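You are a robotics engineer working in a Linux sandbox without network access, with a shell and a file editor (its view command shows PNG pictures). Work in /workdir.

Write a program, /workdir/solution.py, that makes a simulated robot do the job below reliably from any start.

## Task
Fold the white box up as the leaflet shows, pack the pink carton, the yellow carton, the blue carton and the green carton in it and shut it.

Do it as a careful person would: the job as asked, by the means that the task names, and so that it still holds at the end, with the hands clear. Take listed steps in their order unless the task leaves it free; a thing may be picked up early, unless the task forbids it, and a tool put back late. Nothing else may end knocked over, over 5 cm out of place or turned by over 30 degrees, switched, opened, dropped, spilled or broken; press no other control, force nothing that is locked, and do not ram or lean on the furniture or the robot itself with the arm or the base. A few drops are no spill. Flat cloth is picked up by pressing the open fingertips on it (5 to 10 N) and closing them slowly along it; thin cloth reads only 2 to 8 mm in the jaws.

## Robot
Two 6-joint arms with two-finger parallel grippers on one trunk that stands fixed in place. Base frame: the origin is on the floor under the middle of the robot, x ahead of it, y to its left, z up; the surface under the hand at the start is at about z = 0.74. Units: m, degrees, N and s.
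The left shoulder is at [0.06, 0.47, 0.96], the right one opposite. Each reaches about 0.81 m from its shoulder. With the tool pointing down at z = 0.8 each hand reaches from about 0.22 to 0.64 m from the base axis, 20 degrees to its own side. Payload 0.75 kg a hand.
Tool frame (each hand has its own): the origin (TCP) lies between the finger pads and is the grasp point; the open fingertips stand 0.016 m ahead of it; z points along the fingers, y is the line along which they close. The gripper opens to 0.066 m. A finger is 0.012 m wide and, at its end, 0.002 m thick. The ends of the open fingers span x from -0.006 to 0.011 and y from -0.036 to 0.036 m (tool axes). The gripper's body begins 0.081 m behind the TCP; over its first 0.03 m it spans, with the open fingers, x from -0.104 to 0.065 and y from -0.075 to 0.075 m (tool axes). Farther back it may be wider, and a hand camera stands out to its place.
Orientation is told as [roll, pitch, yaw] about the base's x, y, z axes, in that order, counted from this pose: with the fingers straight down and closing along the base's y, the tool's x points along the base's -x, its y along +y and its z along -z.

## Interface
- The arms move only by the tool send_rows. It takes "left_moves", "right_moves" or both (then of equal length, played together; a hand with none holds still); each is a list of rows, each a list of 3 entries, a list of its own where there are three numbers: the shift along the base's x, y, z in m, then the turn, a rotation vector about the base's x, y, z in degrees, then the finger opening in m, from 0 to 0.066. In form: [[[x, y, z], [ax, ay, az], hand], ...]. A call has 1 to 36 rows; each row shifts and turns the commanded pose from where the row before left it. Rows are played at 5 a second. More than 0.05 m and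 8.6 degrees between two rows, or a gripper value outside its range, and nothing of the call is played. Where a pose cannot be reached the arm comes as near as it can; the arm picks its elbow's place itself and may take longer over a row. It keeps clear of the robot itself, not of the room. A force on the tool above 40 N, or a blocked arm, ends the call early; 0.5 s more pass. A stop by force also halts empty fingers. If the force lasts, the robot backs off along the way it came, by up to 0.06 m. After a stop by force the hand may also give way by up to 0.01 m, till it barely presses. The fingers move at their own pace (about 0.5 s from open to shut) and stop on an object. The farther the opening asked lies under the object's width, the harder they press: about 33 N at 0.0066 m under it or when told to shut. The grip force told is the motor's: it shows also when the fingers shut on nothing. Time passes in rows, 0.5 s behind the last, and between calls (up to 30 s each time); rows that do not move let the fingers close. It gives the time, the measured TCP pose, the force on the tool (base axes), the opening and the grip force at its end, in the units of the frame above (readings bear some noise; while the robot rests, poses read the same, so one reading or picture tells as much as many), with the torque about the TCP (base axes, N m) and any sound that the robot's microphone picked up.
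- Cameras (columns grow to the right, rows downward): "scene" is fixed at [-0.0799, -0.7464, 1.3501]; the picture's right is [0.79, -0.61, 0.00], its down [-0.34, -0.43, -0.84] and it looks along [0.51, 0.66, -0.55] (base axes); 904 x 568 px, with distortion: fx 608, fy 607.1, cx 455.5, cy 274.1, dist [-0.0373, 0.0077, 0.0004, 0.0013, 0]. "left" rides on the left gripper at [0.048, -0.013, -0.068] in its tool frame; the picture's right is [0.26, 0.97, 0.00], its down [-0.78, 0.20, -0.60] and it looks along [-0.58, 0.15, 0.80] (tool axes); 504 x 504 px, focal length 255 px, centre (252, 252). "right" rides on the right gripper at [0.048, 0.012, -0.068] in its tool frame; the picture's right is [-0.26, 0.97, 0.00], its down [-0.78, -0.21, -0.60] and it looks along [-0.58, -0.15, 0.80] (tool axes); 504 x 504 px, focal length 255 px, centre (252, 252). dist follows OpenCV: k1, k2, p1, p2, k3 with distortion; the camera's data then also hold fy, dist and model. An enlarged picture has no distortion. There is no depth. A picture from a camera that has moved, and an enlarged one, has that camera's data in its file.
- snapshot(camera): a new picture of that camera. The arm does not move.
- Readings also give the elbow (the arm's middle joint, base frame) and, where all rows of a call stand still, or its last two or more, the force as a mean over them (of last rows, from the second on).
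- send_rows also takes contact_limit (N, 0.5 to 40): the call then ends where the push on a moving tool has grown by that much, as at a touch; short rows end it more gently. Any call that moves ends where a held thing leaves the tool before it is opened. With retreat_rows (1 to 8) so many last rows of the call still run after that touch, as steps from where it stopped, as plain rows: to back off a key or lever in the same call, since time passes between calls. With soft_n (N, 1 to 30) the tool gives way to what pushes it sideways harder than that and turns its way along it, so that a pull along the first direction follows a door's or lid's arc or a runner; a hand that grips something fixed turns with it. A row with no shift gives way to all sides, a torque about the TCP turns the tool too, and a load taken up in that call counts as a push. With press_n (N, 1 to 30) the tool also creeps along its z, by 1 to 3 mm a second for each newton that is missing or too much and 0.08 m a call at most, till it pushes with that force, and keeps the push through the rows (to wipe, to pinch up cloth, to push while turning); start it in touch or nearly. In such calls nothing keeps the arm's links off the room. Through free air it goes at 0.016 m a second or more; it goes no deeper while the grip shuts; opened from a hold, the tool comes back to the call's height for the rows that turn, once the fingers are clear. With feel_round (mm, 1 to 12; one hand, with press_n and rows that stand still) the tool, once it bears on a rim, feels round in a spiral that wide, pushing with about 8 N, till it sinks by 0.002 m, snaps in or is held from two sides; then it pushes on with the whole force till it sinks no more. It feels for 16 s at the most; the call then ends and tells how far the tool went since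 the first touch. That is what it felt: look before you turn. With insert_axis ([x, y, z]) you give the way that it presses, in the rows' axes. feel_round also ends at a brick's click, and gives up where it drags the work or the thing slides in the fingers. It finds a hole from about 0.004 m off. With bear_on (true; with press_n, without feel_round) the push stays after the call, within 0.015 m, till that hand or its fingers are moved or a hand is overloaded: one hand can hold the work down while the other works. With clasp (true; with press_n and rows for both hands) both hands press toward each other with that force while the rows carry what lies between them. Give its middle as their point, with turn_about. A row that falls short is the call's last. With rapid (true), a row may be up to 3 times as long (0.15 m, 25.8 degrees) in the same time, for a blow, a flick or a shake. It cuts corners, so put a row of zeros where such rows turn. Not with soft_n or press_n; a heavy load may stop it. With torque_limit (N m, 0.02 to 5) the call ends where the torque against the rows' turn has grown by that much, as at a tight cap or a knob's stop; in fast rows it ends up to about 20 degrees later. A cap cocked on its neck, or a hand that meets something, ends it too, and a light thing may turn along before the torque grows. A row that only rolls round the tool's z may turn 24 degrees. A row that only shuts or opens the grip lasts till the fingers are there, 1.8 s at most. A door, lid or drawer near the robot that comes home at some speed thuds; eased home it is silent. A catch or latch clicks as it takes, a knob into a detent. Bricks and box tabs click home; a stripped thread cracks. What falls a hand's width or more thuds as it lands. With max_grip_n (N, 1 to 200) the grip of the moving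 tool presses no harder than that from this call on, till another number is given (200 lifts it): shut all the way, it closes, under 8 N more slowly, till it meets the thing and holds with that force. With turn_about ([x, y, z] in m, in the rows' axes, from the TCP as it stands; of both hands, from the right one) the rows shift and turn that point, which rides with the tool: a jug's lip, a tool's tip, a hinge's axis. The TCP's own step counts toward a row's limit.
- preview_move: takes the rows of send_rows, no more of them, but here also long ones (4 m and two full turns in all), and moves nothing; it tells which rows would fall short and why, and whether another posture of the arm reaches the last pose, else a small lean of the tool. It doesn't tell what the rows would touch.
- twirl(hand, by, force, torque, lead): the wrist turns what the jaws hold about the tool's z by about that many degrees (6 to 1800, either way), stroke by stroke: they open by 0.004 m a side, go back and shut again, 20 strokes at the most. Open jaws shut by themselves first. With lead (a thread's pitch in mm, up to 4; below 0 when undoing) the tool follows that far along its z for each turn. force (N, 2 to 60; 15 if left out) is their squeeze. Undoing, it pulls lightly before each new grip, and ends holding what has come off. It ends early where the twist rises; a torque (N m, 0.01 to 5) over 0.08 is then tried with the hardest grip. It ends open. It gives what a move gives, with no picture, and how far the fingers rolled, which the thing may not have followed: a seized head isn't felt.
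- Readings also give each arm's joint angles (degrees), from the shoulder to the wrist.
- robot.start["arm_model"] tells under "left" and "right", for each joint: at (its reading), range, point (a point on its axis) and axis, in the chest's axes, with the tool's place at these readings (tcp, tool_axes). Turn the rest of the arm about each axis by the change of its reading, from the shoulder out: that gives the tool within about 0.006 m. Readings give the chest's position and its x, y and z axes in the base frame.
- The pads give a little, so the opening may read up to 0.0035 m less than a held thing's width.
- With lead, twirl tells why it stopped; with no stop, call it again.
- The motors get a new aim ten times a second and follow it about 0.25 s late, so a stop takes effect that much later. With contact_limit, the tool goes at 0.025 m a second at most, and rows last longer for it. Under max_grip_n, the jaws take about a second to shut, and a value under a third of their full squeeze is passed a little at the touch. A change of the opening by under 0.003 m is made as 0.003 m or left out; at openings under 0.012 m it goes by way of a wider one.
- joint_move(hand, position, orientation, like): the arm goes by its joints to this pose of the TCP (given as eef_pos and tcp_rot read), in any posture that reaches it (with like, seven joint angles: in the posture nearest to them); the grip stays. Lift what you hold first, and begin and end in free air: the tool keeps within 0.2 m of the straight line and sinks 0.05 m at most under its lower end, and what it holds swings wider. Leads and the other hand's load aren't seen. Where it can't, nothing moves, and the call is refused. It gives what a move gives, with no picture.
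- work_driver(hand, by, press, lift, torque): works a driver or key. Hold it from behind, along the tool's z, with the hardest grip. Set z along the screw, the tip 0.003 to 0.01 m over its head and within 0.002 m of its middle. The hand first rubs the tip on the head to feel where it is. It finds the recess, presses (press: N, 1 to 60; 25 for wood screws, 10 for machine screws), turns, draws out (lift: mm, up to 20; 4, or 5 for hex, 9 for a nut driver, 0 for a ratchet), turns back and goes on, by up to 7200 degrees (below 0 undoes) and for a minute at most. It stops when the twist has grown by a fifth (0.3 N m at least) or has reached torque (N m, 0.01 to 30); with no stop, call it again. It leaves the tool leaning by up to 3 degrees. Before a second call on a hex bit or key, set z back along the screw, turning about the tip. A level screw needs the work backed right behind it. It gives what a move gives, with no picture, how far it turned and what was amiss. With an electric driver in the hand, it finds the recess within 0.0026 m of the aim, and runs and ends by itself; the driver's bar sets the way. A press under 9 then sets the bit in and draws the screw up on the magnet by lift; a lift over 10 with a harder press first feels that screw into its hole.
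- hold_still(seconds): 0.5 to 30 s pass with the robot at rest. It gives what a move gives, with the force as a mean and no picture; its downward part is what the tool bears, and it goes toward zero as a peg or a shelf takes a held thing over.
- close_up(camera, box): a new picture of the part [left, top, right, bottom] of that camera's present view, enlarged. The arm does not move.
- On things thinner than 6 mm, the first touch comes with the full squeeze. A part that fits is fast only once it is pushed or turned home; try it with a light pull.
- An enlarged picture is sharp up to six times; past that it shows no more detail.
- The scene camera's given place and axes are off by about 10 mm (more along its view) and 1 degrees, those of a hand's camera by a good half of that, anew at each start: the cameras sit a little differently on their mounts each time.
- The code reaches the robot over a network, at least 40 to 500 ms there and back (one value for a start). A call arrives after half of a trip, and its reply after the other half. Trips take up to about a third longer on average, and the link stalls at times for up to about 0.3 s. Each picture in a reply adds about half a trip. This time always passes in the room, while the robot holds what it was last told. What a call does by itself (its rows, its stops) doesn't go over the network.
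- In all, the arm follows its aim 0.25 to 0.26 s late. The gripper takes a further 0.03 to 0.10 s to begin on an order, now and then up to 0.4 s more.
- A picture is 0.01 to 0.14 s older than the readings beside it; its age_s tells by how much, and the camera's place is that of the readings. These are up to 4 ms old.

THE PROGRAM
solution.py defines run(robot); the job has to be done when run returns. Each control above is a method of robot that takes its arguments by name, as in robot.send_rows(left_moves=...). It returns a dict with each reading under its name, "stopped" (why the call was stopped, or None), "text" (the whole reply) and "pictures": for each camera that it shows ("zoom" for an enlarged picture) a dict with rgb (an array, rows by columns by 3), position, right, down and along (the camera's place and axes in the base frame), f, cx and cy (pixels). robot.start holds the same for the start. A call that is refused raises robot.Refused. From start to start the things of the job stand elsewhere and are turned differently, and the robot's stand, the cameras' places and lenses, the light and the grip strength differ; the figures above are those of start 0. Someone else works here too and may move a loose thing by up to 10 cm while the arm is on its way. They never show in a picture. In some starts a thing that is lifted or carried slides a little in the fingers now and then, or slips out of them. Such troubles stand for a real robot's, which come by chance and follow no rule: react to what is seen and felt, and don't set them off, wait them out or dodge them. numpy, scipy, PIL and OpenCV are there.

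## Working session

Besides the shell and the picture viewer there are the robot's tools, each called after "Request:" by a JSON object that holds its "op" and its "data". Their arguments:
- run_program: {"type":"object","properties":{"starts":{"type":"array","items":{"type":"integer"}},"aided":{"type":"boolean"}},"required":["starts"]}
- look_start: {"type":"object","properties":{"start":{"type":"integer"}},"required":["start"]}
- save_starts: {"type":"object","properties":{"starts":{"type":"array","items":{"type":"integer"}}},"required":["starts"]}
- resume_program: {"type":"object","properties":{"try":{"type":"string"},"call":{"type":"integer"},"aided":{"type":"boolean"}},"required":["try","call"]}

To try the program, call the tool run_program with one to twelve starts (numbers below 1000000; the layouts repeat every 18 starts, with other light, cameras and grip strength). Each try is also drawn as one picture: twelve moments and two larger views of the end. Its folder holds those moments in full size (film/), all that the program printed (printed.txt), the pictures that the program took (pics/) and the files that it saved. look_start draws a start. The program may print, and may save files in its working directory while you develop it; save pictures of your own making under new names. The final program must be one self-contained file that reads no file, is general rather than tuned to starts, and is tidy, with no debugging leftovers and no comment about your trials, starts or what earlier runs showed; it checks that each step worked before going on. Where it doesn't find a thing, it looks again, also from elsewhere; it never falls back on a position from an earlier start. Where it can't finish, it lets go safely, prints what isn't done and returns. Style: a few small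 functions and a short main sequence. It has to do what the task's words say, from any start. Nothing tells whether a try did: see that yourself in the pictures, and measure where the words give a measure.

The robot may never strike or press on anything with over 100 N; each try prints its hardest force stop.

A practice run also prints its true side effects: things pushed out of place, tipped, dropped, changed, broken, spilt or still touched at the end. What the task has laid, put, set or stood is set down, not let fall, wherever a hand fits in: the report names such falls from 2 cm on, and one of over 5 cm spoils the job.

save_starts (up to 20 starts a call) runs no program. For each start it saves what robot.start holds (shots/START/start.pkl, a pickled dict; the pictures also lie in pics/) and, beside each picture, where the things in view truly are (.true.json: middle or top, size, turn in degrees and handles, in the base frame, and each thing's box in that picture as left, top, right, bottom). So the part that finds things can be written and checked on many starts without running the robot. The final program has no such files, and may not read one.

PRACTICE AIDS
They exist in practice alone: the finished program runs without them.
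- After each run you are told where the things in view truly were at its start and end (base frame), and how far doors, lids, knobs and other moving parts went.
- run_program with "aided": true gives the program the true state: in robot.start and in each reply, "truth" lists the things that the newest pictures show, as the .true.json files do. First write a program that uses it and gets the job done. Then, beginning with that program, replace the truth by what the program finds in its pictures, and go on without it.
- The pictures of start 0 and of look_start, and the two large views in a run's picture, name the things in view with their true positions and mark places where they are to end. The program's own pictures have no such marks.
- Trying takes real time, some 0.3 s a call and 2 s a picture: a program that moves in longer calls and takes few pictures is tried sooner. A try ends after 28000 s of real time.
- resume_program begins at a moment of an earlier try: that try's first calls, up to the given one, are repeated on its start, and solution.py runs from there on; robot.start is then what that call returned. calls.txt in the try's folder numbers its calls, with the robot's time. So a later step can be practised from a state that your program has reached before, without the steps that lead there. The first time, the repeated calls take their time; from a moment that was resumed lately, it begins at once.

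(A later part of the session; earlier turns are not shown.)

```bash
cd /workdir && cat src/c_fold.py src/d_walls.py
```

```text
# ---------------------------------------------------------------- folding a flap with one hand

INNER, MIDDLE, OUTER = -1, 0, 1
# For each flap: the points of its crease where a hand may work, the best first, and its length.
FLAPS = {'left side': ([(-96.5, y) for y in (0, -60, 60)], 53), 'right side': ([(96.5, y) for y in (0, -60, 60)], 53),
         'left lid wing': ([(-92.2, y) for y in (222, 200)], 44.5), 'right lid wing': ([(92.2, y) for y in (222, 200)], 44.5),
         'lid flap': ([(x, 287.2) for x in (0, -50, 50)], 44.3), 'inner wall': ([(0, -141.5)], 52)}


class Section:
    """An upright plane through a line on the table, in which a hand works; x runs outward from the line."""

    def __init__(self, cell, arm, point, outward, side):
        self.arm, self.point, self.side = arm, point, side
        self.origin, self.out = cell.at(*point), cell.way(*outward)
        self.axis = np.cross(Z, self.out)

    def pose(self, finger, x, z, lean, gap, press=0.0, pull=0.0, squeeze=0.0):
        """One fingertip at (x, z), the hand leaning outward by `lean`, pressing down with it and pulling inward."""
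        R = turn(self.axis * lean) @ pointing_down(self.side * self.out)
        tip = self.origin + self.out * x + Z * z
        return Pose(tip - R[:, 1] * self.side * finger * gap / 2, R, gap, -Z * press - self.out * pull,
                    self.side * finger, squeeze)

    def tip(self, finger):
        pose = self.arm.pose()
        p = pose.p + pose.R[:, 1] * self.side * finger * pose.gap / 2 - self.origin
        return np.array([p @ self.out, p[2]])

    def lean(self):
        return turn_vector(self.arm.pose().R @ pointing_down(self.side * self.out).T) @ self.axis

    def most_roll(self, pin, wanted):
        """How far the hand can roll inward about its inner fingertip."""
        for roll in np.arange(0, wanted + 1, 3):
            if reach_to_spare(self.arm.hand, self.pose(INNER, pin, CARD, -roll, 55)) < -4:
                return max(roll - 3, 12)
        return wanted


def set_after(bend):
    """The angle that a crease keeps after it was bent so far."""
    return max(0, 0.65 * (bend - 11))


def bend_for(angle):
    return angle / 0.65 + 11


def bend_by_finger(tip, lean, length):
    """How far a flap is bent by the outer finger, whose pad is toed in."""
    pad = np.array([sin(lean + 8), cos(lean + 8)])
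    points = tip - (0, HALF_CARD) + pad * np.arange(0, 60, 0.25)[:, None]
    points = points[np.linalg.norm(points, axis=1) <= max(length, np.linalg.norm(points[0]))]
    return (atan2(points[:, 1], points[:, 0]) + np.degrees(HALF_CARD / np.linalg.norm(points, axis=1))).max()


def firmer(arm, press):
    """The press to ask for next, so that the force reads a safe way under the robot's limit."""
    return np.clip(press + 0.6 * (26 - np.linalg.norm(arm.force)), 6, 46)


def bear_down(cell, arm, pose):
    """Press with the hand in this pose, harder step by step; gives the press that it was last asked for."""
    press = 14
    cell.move(arm, [pose._replace(press=-Z * 2), pose._replace(press=-Z * press)])
    for _ in range(3):
        if arm.force[2] > 21:
            break
        press += min(14, 25 - arm.force[2])
        cell.move(arm, [pose._replace(press=-Z * press)])
    return press


def straddle(cell, name):
    """Where to pin the card, and how wide to open the hand so that the outer fingertip just clears the flap."""
    angle, length = cell.angle(name), FLAPS[name][1]
    edge = max(length * cos(angle), 0) + HALF_CARD * sin(angle) + 3 + np.clip(angle / 10, 0, 2)
    pin = -4 if name == 'inner wall' else max(edge - OPEN, -49)
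    return pin, min(OPEN, edge - pin + (12 if angle > 60 else 0))


def flap_plans(cell, name):
    arm, (pin, gap), plans = cell.right, straddle(cell, name), {}
    for point, side in product(FLAPS[name][0], (1, -1)):
        section = Section(cell, arm, point, PANELS[name].outward, side)
        plans[point, side] = [(arm, section.pose(INNER, pin, CARD, 2.8, gap, 20),
                               *(section.pose(INNER, pin, CARD, -roll, 45) for roll in (25, 42)[:1 + int(pin > -40)]))]
    return plans


def set_pin(cell, name):
    """Set the open hand down astride a flap, its inner fingertip pressing on the card and its outer on the table."""
    arm, (point, side) = cell.right, make_room(cell, lambda: flap_plans(cell, name), name)
    height = FLAPS[name][1] * sin(min(cell.angle(name), 90))
    section = Section(cell, arm, point, PANELS[name].outward, side)
    cell.travel(arm, section.pose(INNER, straddle(cell, name)[0], height + 25, 2.8, OPEN))
    cell.forget(angle_index(name), 2)
    cell.confirm(arm)
    section, (pin, gap) = Section(cell, arm, point, PANELS[name].outward, side), straddle(cell, name)
    cell.move(arm, [section.pose(INNER, pin, z, 2.8, gap) for z in (height + 15, 8)], shift=12)
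    arm.trim()
    press = bear_down(cell, arm, section.pose(INNER, pin, CARD, 2.8, gap))
    trace(cell, section, 'P%.0f' % press, name)
    return section, section.tip(INNER)[0], press


def let_go(cell, section, name, press, low, high):
    """Roll the hand upright and open it while it still pins the card; then lift it and look at the flap."""
    arm = section.arm
    cell.wait(1.5)
    lean, pin, gap, press = section.lean(), section.tip(INNER)[0], arm.opening, max(10, press * 0.45)
    count = int(max((OPEN - gap) / 5, abs(lean) / 6)) + 1
    cell.move(arm, [arm.goal()._replace(press=-Z * press)] + [
        section.pose(INNER, pin, CARD, lean * (1 - k), gap + (OPEN - gap) * k, press)
        for k in np.arange(1, count + 1) / count], shift=12, angle=7)
    cell.move(arm, [section.pose(INNER, pin, z, 0, OPEN) for z in (8, FLAPS[name][1] + 35)], shift=24, max_grip_n=200)
    cell.inspect(section.point, crease=Crease(name, max(low, 0), high))


def peel(cell, name):
    """Pinch a flat flap by its cut edge, and roll the hand about the pin before the edge creeps off the finger."""
    section, pin, press = set_pin(cell, name)
    angle, length, press = cell.angle(name), FLAPS[name][1], firmer(section.arm, press)
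    slope = atan2(length * sin(angle), length * cos(angle) - pin)

    def pinching(roll):
        gap = (np.sqrt(length ** 2 - (pin * sin(roll + slope)) ** 2) - pin * cos(roll + slope)) * cos(slope)
        return section.pose(INNER, pin, CARD, -roll, gap - 1 - roll / 30, press, 0, 6)

    rolls = np.arange(1, section.most_roll(pin, 45) + 1, 4)
    cell.move(section.arm, [pinching(roll) for roll in (-2.8, -2.8, -2.8, *rolls)], carrying=True, max_grip_n=10)
    trace(cell, section, 'peel', name)
    let_go(cell, section, name, press, angle - 8, 60)


def push_over(cell, name, bend):
    """Push a raised flap with the outer finger's pad up to this bend, leaning the hand after it."""
    section, pin, press = set_pin(cell, name)
    arm, angle, length, lean = section.arm, cell.angle(name), FLAPS[name][1], -2.8
    aim, roll, closed, reached = pin, section.most_roll(pin, 45 if pin > -40 else 27), 6, 0
    narrowest = max(0, (HALF_CARD * (1 + cos(bend)) - pin * sin(bend)) / sin(bend - roll))
    for _ in range(24):
        before, earlier, press = arm.opening, reached, firmer(arm, press)
        gap = max(before - (min(closed, 8) if closed > 2 else 0), narrowest)
        pose = section.pose(INNER, aim, CARD, -lean, gap, press, 0, min(8, gap - narrowest + 1 + arm.grip / 5))
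        grip = 22 if reached > 115 else 9 if closed > 2 else np.clip(11 - lean / 5, 3, 9)
        if not cell.move(arm, [pose] * (2 if lean < 0 else 1), angle=2.5, carrying=True, max_grip_n=grip):
            break
        slip, closed = section.tip(INNER)[0] - pin, before - arm.opening
        reached = bend_by_finger(section.tip(OUTER) - (min(slip, 0), 0), -lean, length)
        if reached > bend - 1.5 or (lean == roll and closed < 1 and reached < earlier + 1):
            break
        if lean > 15 and arm.force @ section.out < 13:
            aim = np.clip(aim - 0.7 * slip, pin - 14, pin + 2)
        lean = min(roll, max(lean, reached - 45) if closed > 2 else lean + 12)
    trace(cell, section, 'sw%.0f/%.0f/%.0f' % (reached, bend, press), name)
    let_go(cell, section, name, press, angle - 8, max(angle, set_after(reached + 25)) + 8)
    return reached


def fold_flap(cell, name, low, high, limit=172):
    """Fold a flap, by no more than `limit`, till it stays between these angles."""
    bend, strokes_to_limit = min(bend_for((low + high) / 2), limit), 0

    def stroke():
        nonlocal bend, strokes_to_limit
        if cell.angle(name) < 24:
            return peel(cell, name)
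        reached = push_over(cell, name, bend)
        strokes_to_limit += reached > limit - 9
        if reached > bend - 5:
            bend = min(max(bend, reached + ((low + high) / 2 - cell.angle(name)) / 0.65), limit)

    cell.repeat(stroke, lambda: cell.angle(name) >= low - 3 * strokes_to_limit, 14, f'the {name} is not folded', name)


# ---------------------------------------------------------------- the ears

EAR_BEND = 162


def leaning_out(cell, lean):
    """Axes of the left hand leaning out over the box's front, its fingers side by side along it."""
    return turn(cell.way(lean, 0)) @ pointing_down(cell.way(-1, 0))


def beside_ear(cell, name, rise=0.0, press=0.0):
    """The left hand's fingertips on the flat inner wall, away from this ear."""
    return Pose(cell.at(-55 * np.sign(PANELS[name].crease[0]), -176, CARD + rise), leaning_out(cell, 32), 50, -Z * press)


def on_ear(cell, name, angle, side, gap, rise=0.0):
    """The hand on an ear's top edge; it draws the side wall inward, which would else be wedged outward."""
    point, wall = np.sign(PANELS[name].crease) * (130 + rise, 112.5), PANELS[name].parent
    x = bent(bent(cell.x, name, angle), wall, cell.angle(wall) + (angle - cell.angle(name)) / 20)
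    return Pose(*grip_from_above(x, name, point, side), gap)


def ear_plans(cell, name):
    angles = np.linspace(cell.angle(name), EAR_BEND, 7)
    return {side: [(cell.left, beside_ear(cell, name, 0, 20)),
                   (cell.right, *(on_ear(cell, name, angle, side, 24) for angle in angles))] for side in (1, -1)}


def swing_ear(cell, name):
    """Take an ear by its top edge and swing it about its crease, while the left hand holds the box down."""
    left, right, side = cell.left, cell.right, make_room(cell, lambda: ear_plans(cell, name), name)
    start, rest = cell.angle(name), set_after(EAR_BEND) - 8

    def hold(angle, gap, rise=0.0):
        return on_ear(cell, name, angle, side, gap, rise)

    cell.travel(right, hold(start, OPEN, 50))
    cell.confirm(right)
    cell.travel(left, beside_ear(cell, name, 12))
    cell.move(left, [beside_ear(cell, name, 0, press) for press in (2, 22)])
    cell.move(right, [hold(start, 24, rise) for rise in (30, 0)], shift=12)
    cell.move(right, [hold(start, 0)], max_grip_n=10)
    cell.move(right, [hold(angle, 0) for angle in np.linspace(start, EAR_BEND, 20)], angle=7)
    etrace(cell, right, name, hold(EAR_BEND, 0))
    cell.wait(2)
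    cell.move(right, [hold(angle, 0) for angle in np.linspace(EAR_BEND, rest, 9)], angle=7)
    cell.move(right, [hold(rest, 16), hold(rest, 16), hold(rest, 16, 40)], max_grip_n=200)
    cell.move(left, [beside_ear(cell, name, rise) for rise in (0, 20)])
    cell.park(left)
    cell.inspect(np.multiply(PANELS[name].crease, 0.4), crease=Crease(name, start, 110))


def fold_ear(cell, name):
    cell.repeat(lambda: swing_ear(cell, name), lambda: cell.angle(name) > 82, 4, f'the {name} is not folded in', name)


# ---------------------------------------------------------------- the front wall

def front_section(cell):
    return Section(cell, cell.left, (-52, -81.5), (0, -1), 1)


def on_base(cell, rise=0.0, press=0.0):
    """The right hand's fingertips on the base, the hand leaning out of the left one's way."""
    return Pose(cell.at(0, 25, CARD + 2 + rise), leaning_out(cell, -25), 40, -Z * press)


def on_inner_wall(cell, front, gap, reach=38):
    """The left hand holding the inner wall's edge, with the front wall at this angle."""
    slope = front + 5 + min(cell.angle('inner wall'), 85 - front)
    place = 60 * heading(front) + reach * heading(slope) + (0, HALF_CARD)
    return front_section(cell).pose(MIDDLE, *place, 90 - slope, gap)


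def under_front_wall(cell, front, off=0.0):
    """The left hand's outer fingertip on the front wall's outer face, or so far out from it."""
    place = 46 * heading(front) + HALF_CARD * heading(front - 90) + (off, HALF_CARD)
    return front_section(cell).pose(OUTER, *place, 30 + front / 3.1, OPEN, pull=0 if off else 3)


def rolling(cell, angle, press=0.0):
    """The left hand's inner fingertip on the inner wall at this angle from upright, its outer behind the front wall."""
    inner = np.array([-2, 57]) + np.interp(angle, (58, 100), (35, 41)) * heading(90 + angle)
    x, z = np.array([2.5, min(46, inner[1])]) - inner
    return front_section(cell).pose(INNER, *inner, atan2(-z, x), np.hypot(x, z), press)


def over_wall_top(cell, x, z, gap=0, press=0.0, y=-76):
    """The right hand over the front wall, leaning away from the left one."""
    return Pose(cell.at(x, y, z), turn(cell.way(0, 6)) @ leaning_out(cell, -6), gap, -Z * press)


def hold_base(cell, paths):
    """Make room for these paths of the hands, pin the base with the right one, and bring the left one near."""
    make_room(cell, lambda: {0: [(cell.right, on_base(cell, 0, 28))] + paths()}, 'front wall')
    cell.travel(cell.right, on_base(cell, 10))
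    cell.move(cell.right, [on_base(cell, 0, press) for press in (2, 28)])
    cell.travel(cell.left, front_section(cell).pose(MIDDLE, 75, 125, 0, OPEN))
    if not cell.look(cell.left, 14, 3, least=0.42):
        raise Failed('the box is not where it was')


def push_front_wall(cell, start):
    cell.move(cell.left, [under_front_wall(cell, start - 6, 20)], shift=15)
    cell.move(cell.left, [under_front_wall(cell, front) for front in np.linspace(start - 2, 87, 5)], shift=7)
    peek(cell, front_section(cell), 'f87')


def leave_front_wall(cell, crease):
    cell.park(cell.left)
    cell.move(cell.right, [cell.right.goal()._replace(p=cell.right.goal().p + Z * rise, press=np.zeros(3))
                           for rise in (0, 25)])
    cell.inspect((0, -70), crease=crease)


def raise_front_wall(cell):
    """Lift the front wall by the inner wall, till the outer fingertip fits under it and can push it upright."""
    left, start = cell.left, cell.angle('front wall')
    hold_base(cell, lambda: [(left, on_inner_wall(cell, 0, 40), on_inner_wall(cell, 52, 0),
                              under_front_wall(cell, 16, 20), under_front_wall(cell, 87))])
    if start < 20:
        cell.move(left, [on_inner_wall(cell, start, 40, reach) for reach in (70, 38)], shift=15)
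        cell.move(left, [on_inner_wall(cell, start, 0)], max_grip_n=12)
        cell.move(left, [on_inner_wall(cell, front, 0) for front in np.linspace(start, 52, 5)], shift=7)
        peek(cell, front_section(cell), 'lift')
        cell.wait(0.5)
        cell.move(left, [on_inner_wall(cell, front, 0) for front in (40, 28)], shift=7)
        cell.move(left, [on_inner_wall(cell, 28, OPEN)] * 2 + [front_section(cell).pose(OUTER, 72, 25, 20, OPEN)],
                  shift=15, max_grip_n=200)
    push_front_wall(cell, max(start, 22))
    cell.wait(1.5)
    cell.move(left, [under_front_wall(cell, 60, 8), under_front_wall(cell, 60, 45)], shift=12)
    leave_front_wall(cell, Crease('front wall', 0, 80))


def roll_inner_wall(cell):
    """Push the inner wall down into the box with the inner fingertip, while the outer backs the front wall."""
    def go(aim, force):
        cell.move(cell.left, [rolling(cell, aim, force)], shift=5, angle=4)
        x, z = front_section(cell).tip(INNER) - (-2, 57)
        peek(cell, front_section(cell), '%d/%d' % (aim, force))
        return atan2(-x, z) % 360

    angle, press = [go(aim, 0) for aim in (58, 78, 98)][-1], 8
    for _ in range(50):
        before, angle = angle, go(min(angle + 12, 168), press * (sin(angle) + 0.4 * (angle > 130)))
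        if cell.left.opening < 18:
            return
        press = min(28, press + 5 * (angle < before + 6))
    raise Failed('the inner wall does not roll in')


def press_tabs_home(cell):
    """Bear on the wall top with the right hand, while the left works the tabs over their slots till they click."""
    left, right, holding = cell.left, cell.right, cell.left.goal()
    cell.move(right, [on_base(cell), on_base(cell, 15), on_base(cell, 90), over_wall_top(cell, 70, 105, OPEN, y=-10),
                      over_wall_top(cell, 88, 105, OPEN)])
    for name, angle in (('front wall', 90), ('wall top', 45), ('inner wall', 125), ('left side', 88),
                        ('right side', 88), ('left front ear', 90), ('right front ear', 90)):
        cell.expect(name, angle, 3)
    cell.look(right, 12, 4, least=0.42)
    cell.move(right, [over_wall_top(cell, 80, 72)])
    right.trim()
    cell.move(right, [over_wall_top(cell, 80, 63)], shift=5)
    press, clicks = bear_down(cell, right, over_wall_top(cell, 80, 57)), cell.clicks
    for gap in (30, 0, 20, 30, 0, 20, 30, 0, 20):
        press = firmer(right, press)
        cell.move(right, [over_wall_top(cell, 80, 57, 0, press + 4, -74.5)] * 2)
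        cell.move(left, [holding._replace(gap=gap)] * 4, max_grip_n=28)
        peek(cell, front_section(cell), 'g%s' % gap); log('   right', (right.pose().p - cell.at(80, -76, 57)), right.force, press)
        if cell.clicks > clicks + 1 and gap:
            return True
    return False


def level_wall_top(cell):
    """Drive the tabs all the way in, pressing nearly as hard as the robot allows."""
    arm = cell.right
    cell.travel(arm, over_wall_top(cell, 10, 68))
    press = bear_down(cell, arm, over_wall_top(cell, 10, 56))
    for _ in range(7):
        missing = 34 - np.linalg.norm(arm.force)
        if missing < 2:
            break
        press = min(press + min(missing, 10), 70)
        cell.move(arm, [over_wall_top(cell, 10, 56, 0, press)] * 2)
    peek(cell, front_section(cell), 'second'); log('   right', press, arm.force)
    cell.move(arm, [over_wall_top(cell, 10, z) for z in (57, 80)])
    cell.expect('wall top', 89, 2)
    cell.expect('inner wall', 91, 2)
    cell.inspect((0, -70), crease=Crease('front wall', 35, 92))


def lock_front_wall(cell):
    """Push the front wall upright, roll the inner wall in and press its tabs into their slots."""
    left, right, start = cell.left, cell.right, min(cell.angle('front wall'), 50)
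    hold_base(cell, lambda: [(right, over_wall_top(cell, 80, 57, 0, 26)),
                             (left, under_front_wall(cell, start - 6, 20), rolling(cell, 58), rolling(cell, 150))])
    push_front_wall(cell, start)
    roll_inner_wall(cell)
    locked, holding = press_tabs_home(cell), left.goal()._replace(press=np.zeros(3))
    cell.move(left, [holding._replace(gap=26 if locked else OPEN, p=holding.p + Z * rise) for rise in (0, 0, 3, 100)],
              shift=12, max_grip_n=200)
    for name, angle in (('wall top', 84 if locked else 35), ('inner wall', 96 if locked else 75)):
        cell.expect(name, angle, 4)
    leave_front_wall(cell, Crease('front wall', 35, 92))
    if locked:
        level_wall_top(cell)
```

```bash
cd /workdir && cat src/b_room.py src/e_pack.py
```

```text
# ---------------------------------------------------------------- the table, and where on it the box has room

TABLE_GRID = np.stack(np.meshgrid(np.arange(200, 700, 4.), np.arange(-720, 400, 4.), indexing='ij'), -1)
PLACES = np.array(list(product(range(250, 481, 10), range(-320, -19, 10), range(140, 221, 8))), float)
SIDES = 'left side', 'right side'
DEPTH_NEEDED = 528


def carton_colours(rgb):
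    """For each carton, in the order of packing, the pixels that have its colour."""
    red, green, blue = np.moveaxis(np.log(cv2.GaussianBlur(rgb, (0, 0), 0.8) + np.float32(12)), -1, 0)
    u, v, lit = red - green, blue - green, rgb.max(-1) > 40
    return {'pink': lit & (u + v > 0.14) & (u > 0.1), 'yellow': lit & (2.2 * u + v < -0.32) & (u > -0.04),
            'blue': lit & (v - u > 0.22) & (v > -0.02), 'green': lit & (u < -0.1) & (v < 0.6 * u)}


def find_footprints(cell, views):
    """The outlines of what is lighter or browner than the table, and whether each is the low board with the cartons."""
    points, raster = np.insert(TABLE_GRID, 2, cell.x[CENTRE][2], -1), np.zeros(TABLE_GRID.shape[:2], np.uint8)
    blank, votes, coloured = raster.copy(), np.zeros(raster.shape), np.zeros((4, *raster.shape), bool)
    for panel in PANELS.values():
        corners = np.array([cell.at(*corner)[:2] for corner in panel.outline]) - TABLE_GRID[0, 0]
        cv2.fillPoly(blank, [np.int32(corners[:, ::-1] / 4 + 0.5)], 1)
    open_table = (cv2.dilate(blank, np.ones((5, 5))) == 0) & (points[..., 0] > cell.table_edge)
    for view in views:
        camera = view.camera(cell.x)
        uv = np.float32(pixels(camera, points))
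        shown = open_table & view.shows(uv) & (np.linalg.norm(points - camera.eye, axis=-1) < 620)
        rgb = cv2.remap(cv2.blur(view.rgb, (3, 3)), uv[..., 0], uv[..., 1], cv2.INTER_LINEAR)
        if shown.sum() > 1500:
            red, warmth = rgb[..., 0], (rgb[..., 0] + 8.) / (rgb[..., 2] + 8.)
            table = np.percentile(red[shown], 35)
            wooden = (red > 0.9 * table) & (warmth > 1.17 * np.median(warmth[shown]))
            votes += shown * ((red > 1.45 * table) + 3 * wooden - 0.42)
            coloured |= shown & list(carton_colours(rgb).values())
    mask = cv2.morphologyEx(np.uint8(votes > 0), cv2.MORPH_OPEN, np.ones((3, 3)))
    for contour in cv2.findContours(mask, cv2.RETR_EXTERNAL, cv2.CHAIN_APPROX_SIMPLE)[0]:
        if cv2.contourArea(contour) > 100:
            hull = cv2.approxPolyDP(cv2.convexHull(contour, clockwise=True), 1, True)[:, 0]
            areas = (cv2.fillPoly(raster.copy(), [hull], 1) & coloured).sum((1, 2))
            yield hull[:, ::-1] * 4 + TABLE_GRID[0, 0], (areas > 15).sum() > 1


def planes_round(outline, low, table):
    """Planes that enclose a thing: they lean back like the leaflet, whose ends are seen less surely than its foot."""
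    normals, distances = (v[2:] for v in bounds(outline))
    distances = distances + 2 + 25 * normals[:, 1] ** 2 * (not low)
    return [((normal + Z * 0.6) / 1.17, (distance + 0.6 * table) / 1.17)
            for normal, distance in zip(normals, distances)] + [(Z, table + 33)] * int(low)


def unseen_corner(cell):
    """Planes round the table's far right corner, beyond the box, of which the cameras see too little to go there."""
    x, y, _ = cell.rims().T
    return [(-X, -400), (Y, y[x > 385].min(initial=-520) - 10), (Z, cell.x[CENTRE][2] + 125)]


def nudge_back(cell, outline):
    """Where the leaflet leaves too little depth for the box, push it back a little; gives the shift."""
    edges = np.roll(outline, -1, 0) - outline
    foot = edges[:, 1].argmin()
    middle, way = outline[foot] + edges[foot] / 2, atan2(edges[foot, 0], -edges[foot, 1])
    shift = min(DEPTH_NEEDED - middle[0], 28)
    if shift < 6 or edges[foot, 1] > -200 or abs(way) > 25:
        return 0
    poses = [Pose(np.array([*middle, cell.x[CENTRE][2] + z]) + level(way) * ahead, leaning_toward(way, 28), 0)
             for ahead, z in ((-25, 40), (-12, 10), (shift + 2, 10), (-12, 25))]
    cell.travel(cell.right, poses[0])
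    cell.move(cell.right, poses[1:], shift=6)
    cell.park(cell.right)
    log('NUDGE', middle, way, shift)
    return heading(way) * shift


def calibrate(cell, arm):
    """Look at the flat blank in several postures, which tells how far the arm's joints are from their readings."""
    views, wanted = [], [*range(JITTER.stop)[ARM_PART[arm.hand]][:6], CENTRE.stop - 1]
    for rank in range(8):
        poses = []
        for y, height, spin, lean in product((-200, -70, 70, 200, 320), (90, 160), (-110, -55, 0, 55, 110), (0, 25)):
            out = (cell.at(0, y) - SHOULDER[arm.hand]) * [1, 1, 0]
            across, too_far = unit(np.cross(Z, out)), max(0, np.linalg.norm(out) - 550 - 3.6 * lean)
            R = turn(across * -lean) @ turn(Z * spin) @ pointing_down(across)
            if too_far < 130:
                poses.append(Pose(cell.at(0, y, height) - unit(out) * too_far, R, OPEN))
        poses = cell.most_telling(arm, poses, cell.covariance, wanted, [cell.x])
        if not poses:
            raise Failed(f'the box is out of the {arm.hand} hand\'s reach')
        cell.travel(arm, poses[min(2 * (rank - len(views)), len(poses) - 1)])
        if cell.look(arm, 30, 8, moved=False):
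            views.append(cell.sight)
            if len(views) == 4:
                return views
        else:
            cell.park(arm)
            cell.inspect((0, 60), 45, 12)
            cell.park(cell.right)
    raise Failed('the box cannot be made out')


def survey(cell):
    """Find the box, the arms' errors and what stands near."""
    pictures = cell.robot.start['pictures']
    cell.view(cell.left, pictures['left'])
    if not cell.look(cell.right, 160, 180, picture=pictures['right']):
        for y in (-140, -60, -220):
            cell.travel(cell.right, Pose(np.array([360., y, 1000]), pointing_down(X), OPEN))
            if cell.look(cell.right, 160, 180):
                break
        else:
            raise Failed('the box is not to be seen')
    cell.table_edge = min(cell.at(x, 0)[0] for x in (-149.5, 149.5)) - 15
    views = []
    for arm, lookouts in ((cell.right, ((330, -380, 90), (330, -170, 90))), (cell.left, ((330, 40, 90), (400, 260, 20)))):
        cell.park(cell.other(arm))
        views += calibrate(cell, arm)
        for x, y, across in lookouts:
            cell.travel(arm, Pose(np.array([x, y, 990.]), pointing_down(level(across)), OPEN))
            views.append(cell.view(arm))
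    cell.park(cell.left)
    cell.obstacles.append(unseen_corner(cell))
    for outline, low in find_footprints(cell, views):
        cell.obstacles.append(planes_round(outline + (0 if low else nudge_back(cell, outline)), low, cell.x[CENTRE][2]))


def along_with_box(cell, places, points):
    """Where these points come to if the box goes to each of these places, and how they turn."""
    Rs = Rotation.from_euler('z', places[:, 2:] - cell.x[YAW], degrees=True).as_matrix()
    return (points - cell.x[CENTRE]) @ Rs.swapaxes(1, 2) + np.insert(places[:, :2], 2, cell.x[CENTRE][2], 1)[:, None], Rs


def room_at(cell, places, paths):
    """The room that the hands would have on these paths (an arm and its poses) with the box at each of these places."""
    rooms = []
    for arm, *poses in paths:
        points, Rs = along_with_box(cell, places, np.array([pose.p for pose in poses]))
        poses = [pose._replace(p=points[:, i], R=Rs @ pose.R) for i, pose in enumerate(poses)]
        wrist_wraps = abs(np.diff([inverse(arm.hand, pose.p, pose.R) for pose in poses], axis=0)) > 180
        rooms += [cell.room(arm, pose) for pose in poses] + [np.where(wrist_wraps.any((0, 2)), -40, 60)]
    return np.min(rooms, 0)


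def card_room(cell, places, points):
    """The room that these points of the card would have with the box at each of these places."""
    points = along_with_box(cell, places, points)[0]
    return np.minimum(cell.clearance(points), off_platform(points)).min(-1) + 4


def discounted(cell, places, rooms):
    """These rooms as far as they count: up to what is ample, and less where things went wrong before."""
    return np.minimum(rooms, 24) - 6 * sum((abs(places - bad) < (25, 25, 9)).all(1) for bad in cell.bad_places) ** 2


def grip_from_above(x, name, point, side):
    """Place and axes of a hand that holds a side wall or an ear at this point of the blank."""
    (Rs, shifts), k = place_panels(x[CENTRE], x[YAW], x[ANGLES]), NAMES.index(name)
    across, down = Rs[k][:, 2] * side, Rs[k][:, 0] * -np.sign(point[0])
    return Rs[k] @ (*point, 0) + shifts[k], np.column_stack([np.cross(across, down), across, down])


def handles(cell):
    """The ways of moving the box: by a raised side wall, or else with the fingertips on its base."""
    grips = [Pose(*grip_from_above(cell.x, name, (np.sign(PANELS[name].crease[0]) * 132, y), side), 30)
             for name, y, side in product(SIDES, (20, -45), (1, -1))
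             if cell.angle(name) > 55 and (y < 0 or cell.angle('back wall') < 20)]
    return grips or [Pose(cell.at(x, 20, CARD), pointing_down(cell.way(0, side)), OPEN, -Z * 14)
                     for x, side in product((-60, 60), (1, -1))]


def best_move(cell, places, rooms):
    """The handle and the place, out of these, that give most room for the least way; and that room."""
    here, arm = cell.x[PLACE], cell.right
    way = np.column_stack([places[:, :2] - here[:2], wrap(places[:, 2] - here[2])])
    cost = 0.02 * np.hypot(way[:, 0], way[:, 1]) + 0.06 * abs(way[:, 2])
    rooms = np.minimum(rooms, places[:, 0] - cell.table_edge - 30)
    for part, allowance in ((1, 0), (0.65, 10), (0.3, 20)):
        rooms = np.minimum(rooms, card_room(cell, here + way * part, cell.rims()) + allowance)
    choices = []
    for grip in handles(cell):
        with_grip = np.minimum(rooms, np.minimum(room_at(cell, places, [(arm, grip)]), cell.room(arm, grip)) * 4)
        with_grip = np.where(abs(way[:, 2]) > (5 if grip.press.any() else 50), -np.inf, discounted(cell, places, with_grip))
        score = with_grip - cost
        choices.append((score.max(), grip, (here + way)[score.argmax()], with_grip[score.argmax()]))
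    return max(choices, key=lambda choice: choice[0])[1:]


def slide_box(cell, grip, place):
    """Take the box by this handle and slide it over the table to another place."""
    arm, start = cell.right, cell.x[PLACE]
    count = int(max(np.linalg.norm(place[:2] - start[:2]) / 12, abs(place[2] - start[2]) / 3)) + 2
    points, Rs = along_with_box(cell, np.linspace(start, place, count), grip.p[None])
    path = [grip._replace(p=p, R=R @ grip.R, gap=OPEN * grip.press.any()) for p, R in zip(points[:, 0], Rs)]

    def lifted(pose, rise, gap):
        return Pose(pose.p - pose.R[:, 2] * rise, pose.R, gap)

    cell.park(cell.left)
    cell.travel(arm, lifted(grip, 50, OPEN))
    cell.confirm(arm)
    cell.move(arm, [lifted(grip, rise, grip.gap) for rise in (25, 0)], shift=12)
    cell.move(arm, path[:1], max_grip_n=20)
    cell.move(arm, path, shift=15)
    cell.x[PLACE] = place
    cell.move(arm, [lifted(path[-1], rise, grip.gap) for rise in (0, 0, 50)], max_grip_n=200)
    cell.inspect((0, 60), 36, 10)
    if (abs(cell.x[PLACE] - place) > (10, 10, 4)).any():
        cell.bad_places.append(place)


def make_room(cell, plans, crease):
    """Choose among the plans for folding a crease; if there is no room for any, slide the box to where there is."""
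    def rooms_at(places):
        for_card = card_room(cell, places, cell.sweep(crease))
        return {key: np.minimum(room_at(cell, places, paths), for_card) for key, paths in plans().items()}

    for moves in range(5):
        here = cell.x[PLACE][None]
        rooms = rooms_at(here)
        key = max(rooms, key=lambda key: min(rooms[key][0], 12))
        room = discounted(cell, here, rooms[key])[0]
        if room > 4 or moves == 4:
            break
        grip, place, room_there = best_move(cell, PLACES, np.max(list(rooms_at(PLACES).values()), 0))
        if room_there < room + 5:
            break
        slide_box(cell, grip, place)
    return key


def turn_box_round(cell):
    """Turn the box some way toward having its front on the left, where both hands reach it."""
    places = PLACES[PLACES[:, 2] == 180] * [1, 1, 0] + Z * (cell.x[YAW] + np.clip(wrap(180 - cell.x[YAW]), -40, 40))
    slide_box(cell, *best_move(cell, places, 24)[:2])


# ---------------------------------------------------------------- the cartons

CARTON_SIZE = 56, 38, 22
CORNERS = np.array(list(product((-0.5, 0.5), repeat=3)))
COMPASS = heading(np.arange(0, 360, 12))
SPOTS = {'pink': (-40, 36), 'yellow': (40, 36), 'blue': (-40, -30), 'green': (40, -30)}
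Carton = namedtuple('Carton', 'centre yaw size misfit')


def fit_carton(camera, outline, table):
    """The carton whose outline in the picture best encloses this one, of which glare may have taken a part."""
    extents, choices = (outline @ COMPASS).max(0) + 0.4, []
    ray = camera.R @ (*(outline.mean(0) - camera.centre) / camera.f, 1)
    if ray[2] > -0.25:
        return None
    middle = camera.eye + ray * (table + 20 - camera.eye[2]) / ray[2]
    for turns, yaw in product(range(3), (0, 60, 120)):
        height = CARTON_SIZE[2 - turns]
        size, z = np.array([*(length for length in CARTON_SIZE if length != height), height]), table + 6 + height / 2

        def misses(v):
            corners = pixels(camera, (*v[:2], z) + CORNERS * size @ turn(Z * -v[2]))
            spare = ((corners @ COMPASS).max(0) - extents) * np.linalg.norm(middle - camera.eye) / camera.f
            return np.where(spare > 1, 1 + (spare - 1) / 3, spare)

        fit = least_squares(misses, [*middle[:2], yaw], loss='soft_l1')
        choices.append(Carton(np.array([*fit.x[:2], z]), fit.x[2], size, np.sqrt(np.mean(fit.fun ** 2)) + 0.5 * bool(turns)))
    return min(choices, key=lambda carton: carton.misfit)


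def see_carton(cell, view, colour):
    """The carton of this colour in a picture, or None."""
    camera, mask = view.camera(cell.x), np.uint8(carton_colours(view.rgb)[colour] & view.mount.clear)
    mask = cv2.morphologyEx(mask, cv2.MORPH_OPEN, np.ones((3, 3)))
    count, labels, stats, _ = cv2.connectedComponentsWithStats(cv2.dilate(mask, np.ones((9, 9))))
    cartons = [fit_carton(camera, np.argwhere(mask * (labels == i))[:, ::-1], cell.x[CENTRE][2])
               for i in range(1, count) if stats[i, cv2.CC_STAT_AREA] > 400]
    near = [c for c in cartons if c and c.misfit < 6 and np.linalg.norm(c.centre - SHOULDER['left']) < 900]
    return min(near, key=lambda carton: carton.misfit, default=None)


def look_for_carton(cell, colour, point, height, swing=0):
    """Point the left hand's camera at this place, or from the side to avoid glare; tell what it shows of a carton."""
    way = atan2(*(point - SHOULDER['left'])[1::-1]) + swing
    poses = [Pose(point + Z * height - level(way) * back, leaning_toward(way + spin, lean), OPEN)
             for back, lean in ((10, 0), (40, 12), (80, 24), (130, 36), (200, 40))[bool(swing):] for spin in (0, 50, -50)]
    cell.travel(cell.left, max(poses, key=lambda pose: min(cell.room(cell.left, pose), 10)))
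    view = cell.view(cell.left)
    for each in SPOTS:
        cell.cartons[each] = see_carton(cell, view, each) or cell.cartons.get(each)
    return see_carton(cell, view, colour)


def find_carton(cell, colour):
    """Look for a carton where it was last seen, then all over the table, and measure it from close by."""
    lookouts = [np.array([x, y, cell.x[CENTRE][2]]) for x, y in
                ((450, 220), (560, 140), (330, 230), (600, 300), (400, 40), (480, 360), (350, -100), (480, -80))]
    for point in [None] + lookouts:
        if cell.cartons.get(colour) if point is None else look_for_carton(cell, colour, point, 230):
            for height, swing in ((120, 0), (120, 55), (140, -55)):
                carton = look_for_carton(cell, colour, cell.cartons[colour].centre, height, swing)
                log('carton', colour, swing, carton)
                if carton and carton.misfit < 1.8:
                    return carton
    raise Failed(f'the {colour} carton is not to be seen')


def carton_grip(cell, carton):
    """How to hold a carton across its width: leaning as it will be set down, or as much more as the reach asks."""
    point = carton.centre + Z * (carton.size[2] / 2 - 14)
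    choices = [(Pose(point - level(way) * (lean - 12) / 2.5, leaning_toward(way, lean), carton.size[1] + 20), way, lean)
               for lean, skew in ((22, 0), (30, 0), (30, 12), (30, -12), (38, 0), (38, 15), (38, -15), (44, 15), (44, -15))
               for way in (carton.yaw + skew, carton.yaw + skew + 180)]
    return max(choices, key=lambda choice: min(cell.room(cell.left, choice[0]._replace(p=choice[0].p + Z * 25)), 6))


def in_box(cell, colour, rise=0.0, gap=0):
    return Pose(cell.at(SPOTS[colour][0], SPOTS[colour][1] - 4, 12 + rise), leaning_toward(cell.x[YAW] + 90, 22), gap)


def is_packed(cell, carton):
    x, y, z = (carton.centre - cell.at(0, 0)) @ turn(Z * cell.x[YAW])
    return abs(x) < 66 and -48 < y < 54 and z + carton.size[2] / 2 < 48


def move_carton(cell, colour):
    """Take a carton from where it lies and set it down in its corner of the box."""
    arm, carton = cell.left, find_carton(cell, colour)
    if is_packed(cell, carton):
        return
    (grip, _, lean), width = carton_grip(cell, carton), carton.size[1]
    cell.travel(arm, grip._replace(p=grip.p + Z * 35))
    cell.move(arm, [grip], shift=12)
    cell.move(arm, [grip._replace(gap=0)], max_grip_n=6)
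    ctrace(cell, colour, 'grip')
    rise = (CARTON_SIZE[0] / 2 + 10) * sin(lean - 22) + carton.size[2] - 22
    if (abs(arm.opening - width) < 7 and cell.move(arm, [grip._replace(p=grip.p + Z * 30, gap=0)], shift=10, carrying=True)
            and cell.travel(arm, in_box(cell, colour, 62 + rise), 20 + rise, carrying=True) and arm.opening > width - 7):
        cell.move(arm, [in_box(cell, colour, rise)], shift=10)
        cell.cartons[colour] = carton._replace(centre=cell.at(*SPOTS[colour], 14))
        ctrace(cell, colour, 'down')
    pose = arm.goal()._replace(gap=width + 11)
    cell.move(arm, [pose, pose, pose._replace(p=pose.p + Z * 60)], shift=15, max_grip_n=200)
    find_carton(cell, colour)


def pack(cell, colour):
    def stroke():
        make_room(cell, lambda: {0: [(cell.left, in_box(cell, each, 0, OPEN)) for each in SPOTS]}, 'back wall')
        cell.park(cell.right)
        move_carton(cell, colour)

    cell.repeat(stroke, lambda: cell.cartons.get(colour) and is_packed(cell, cell.cartons[colour]), 5,
                f'the {colour} carton is not in the box')
```

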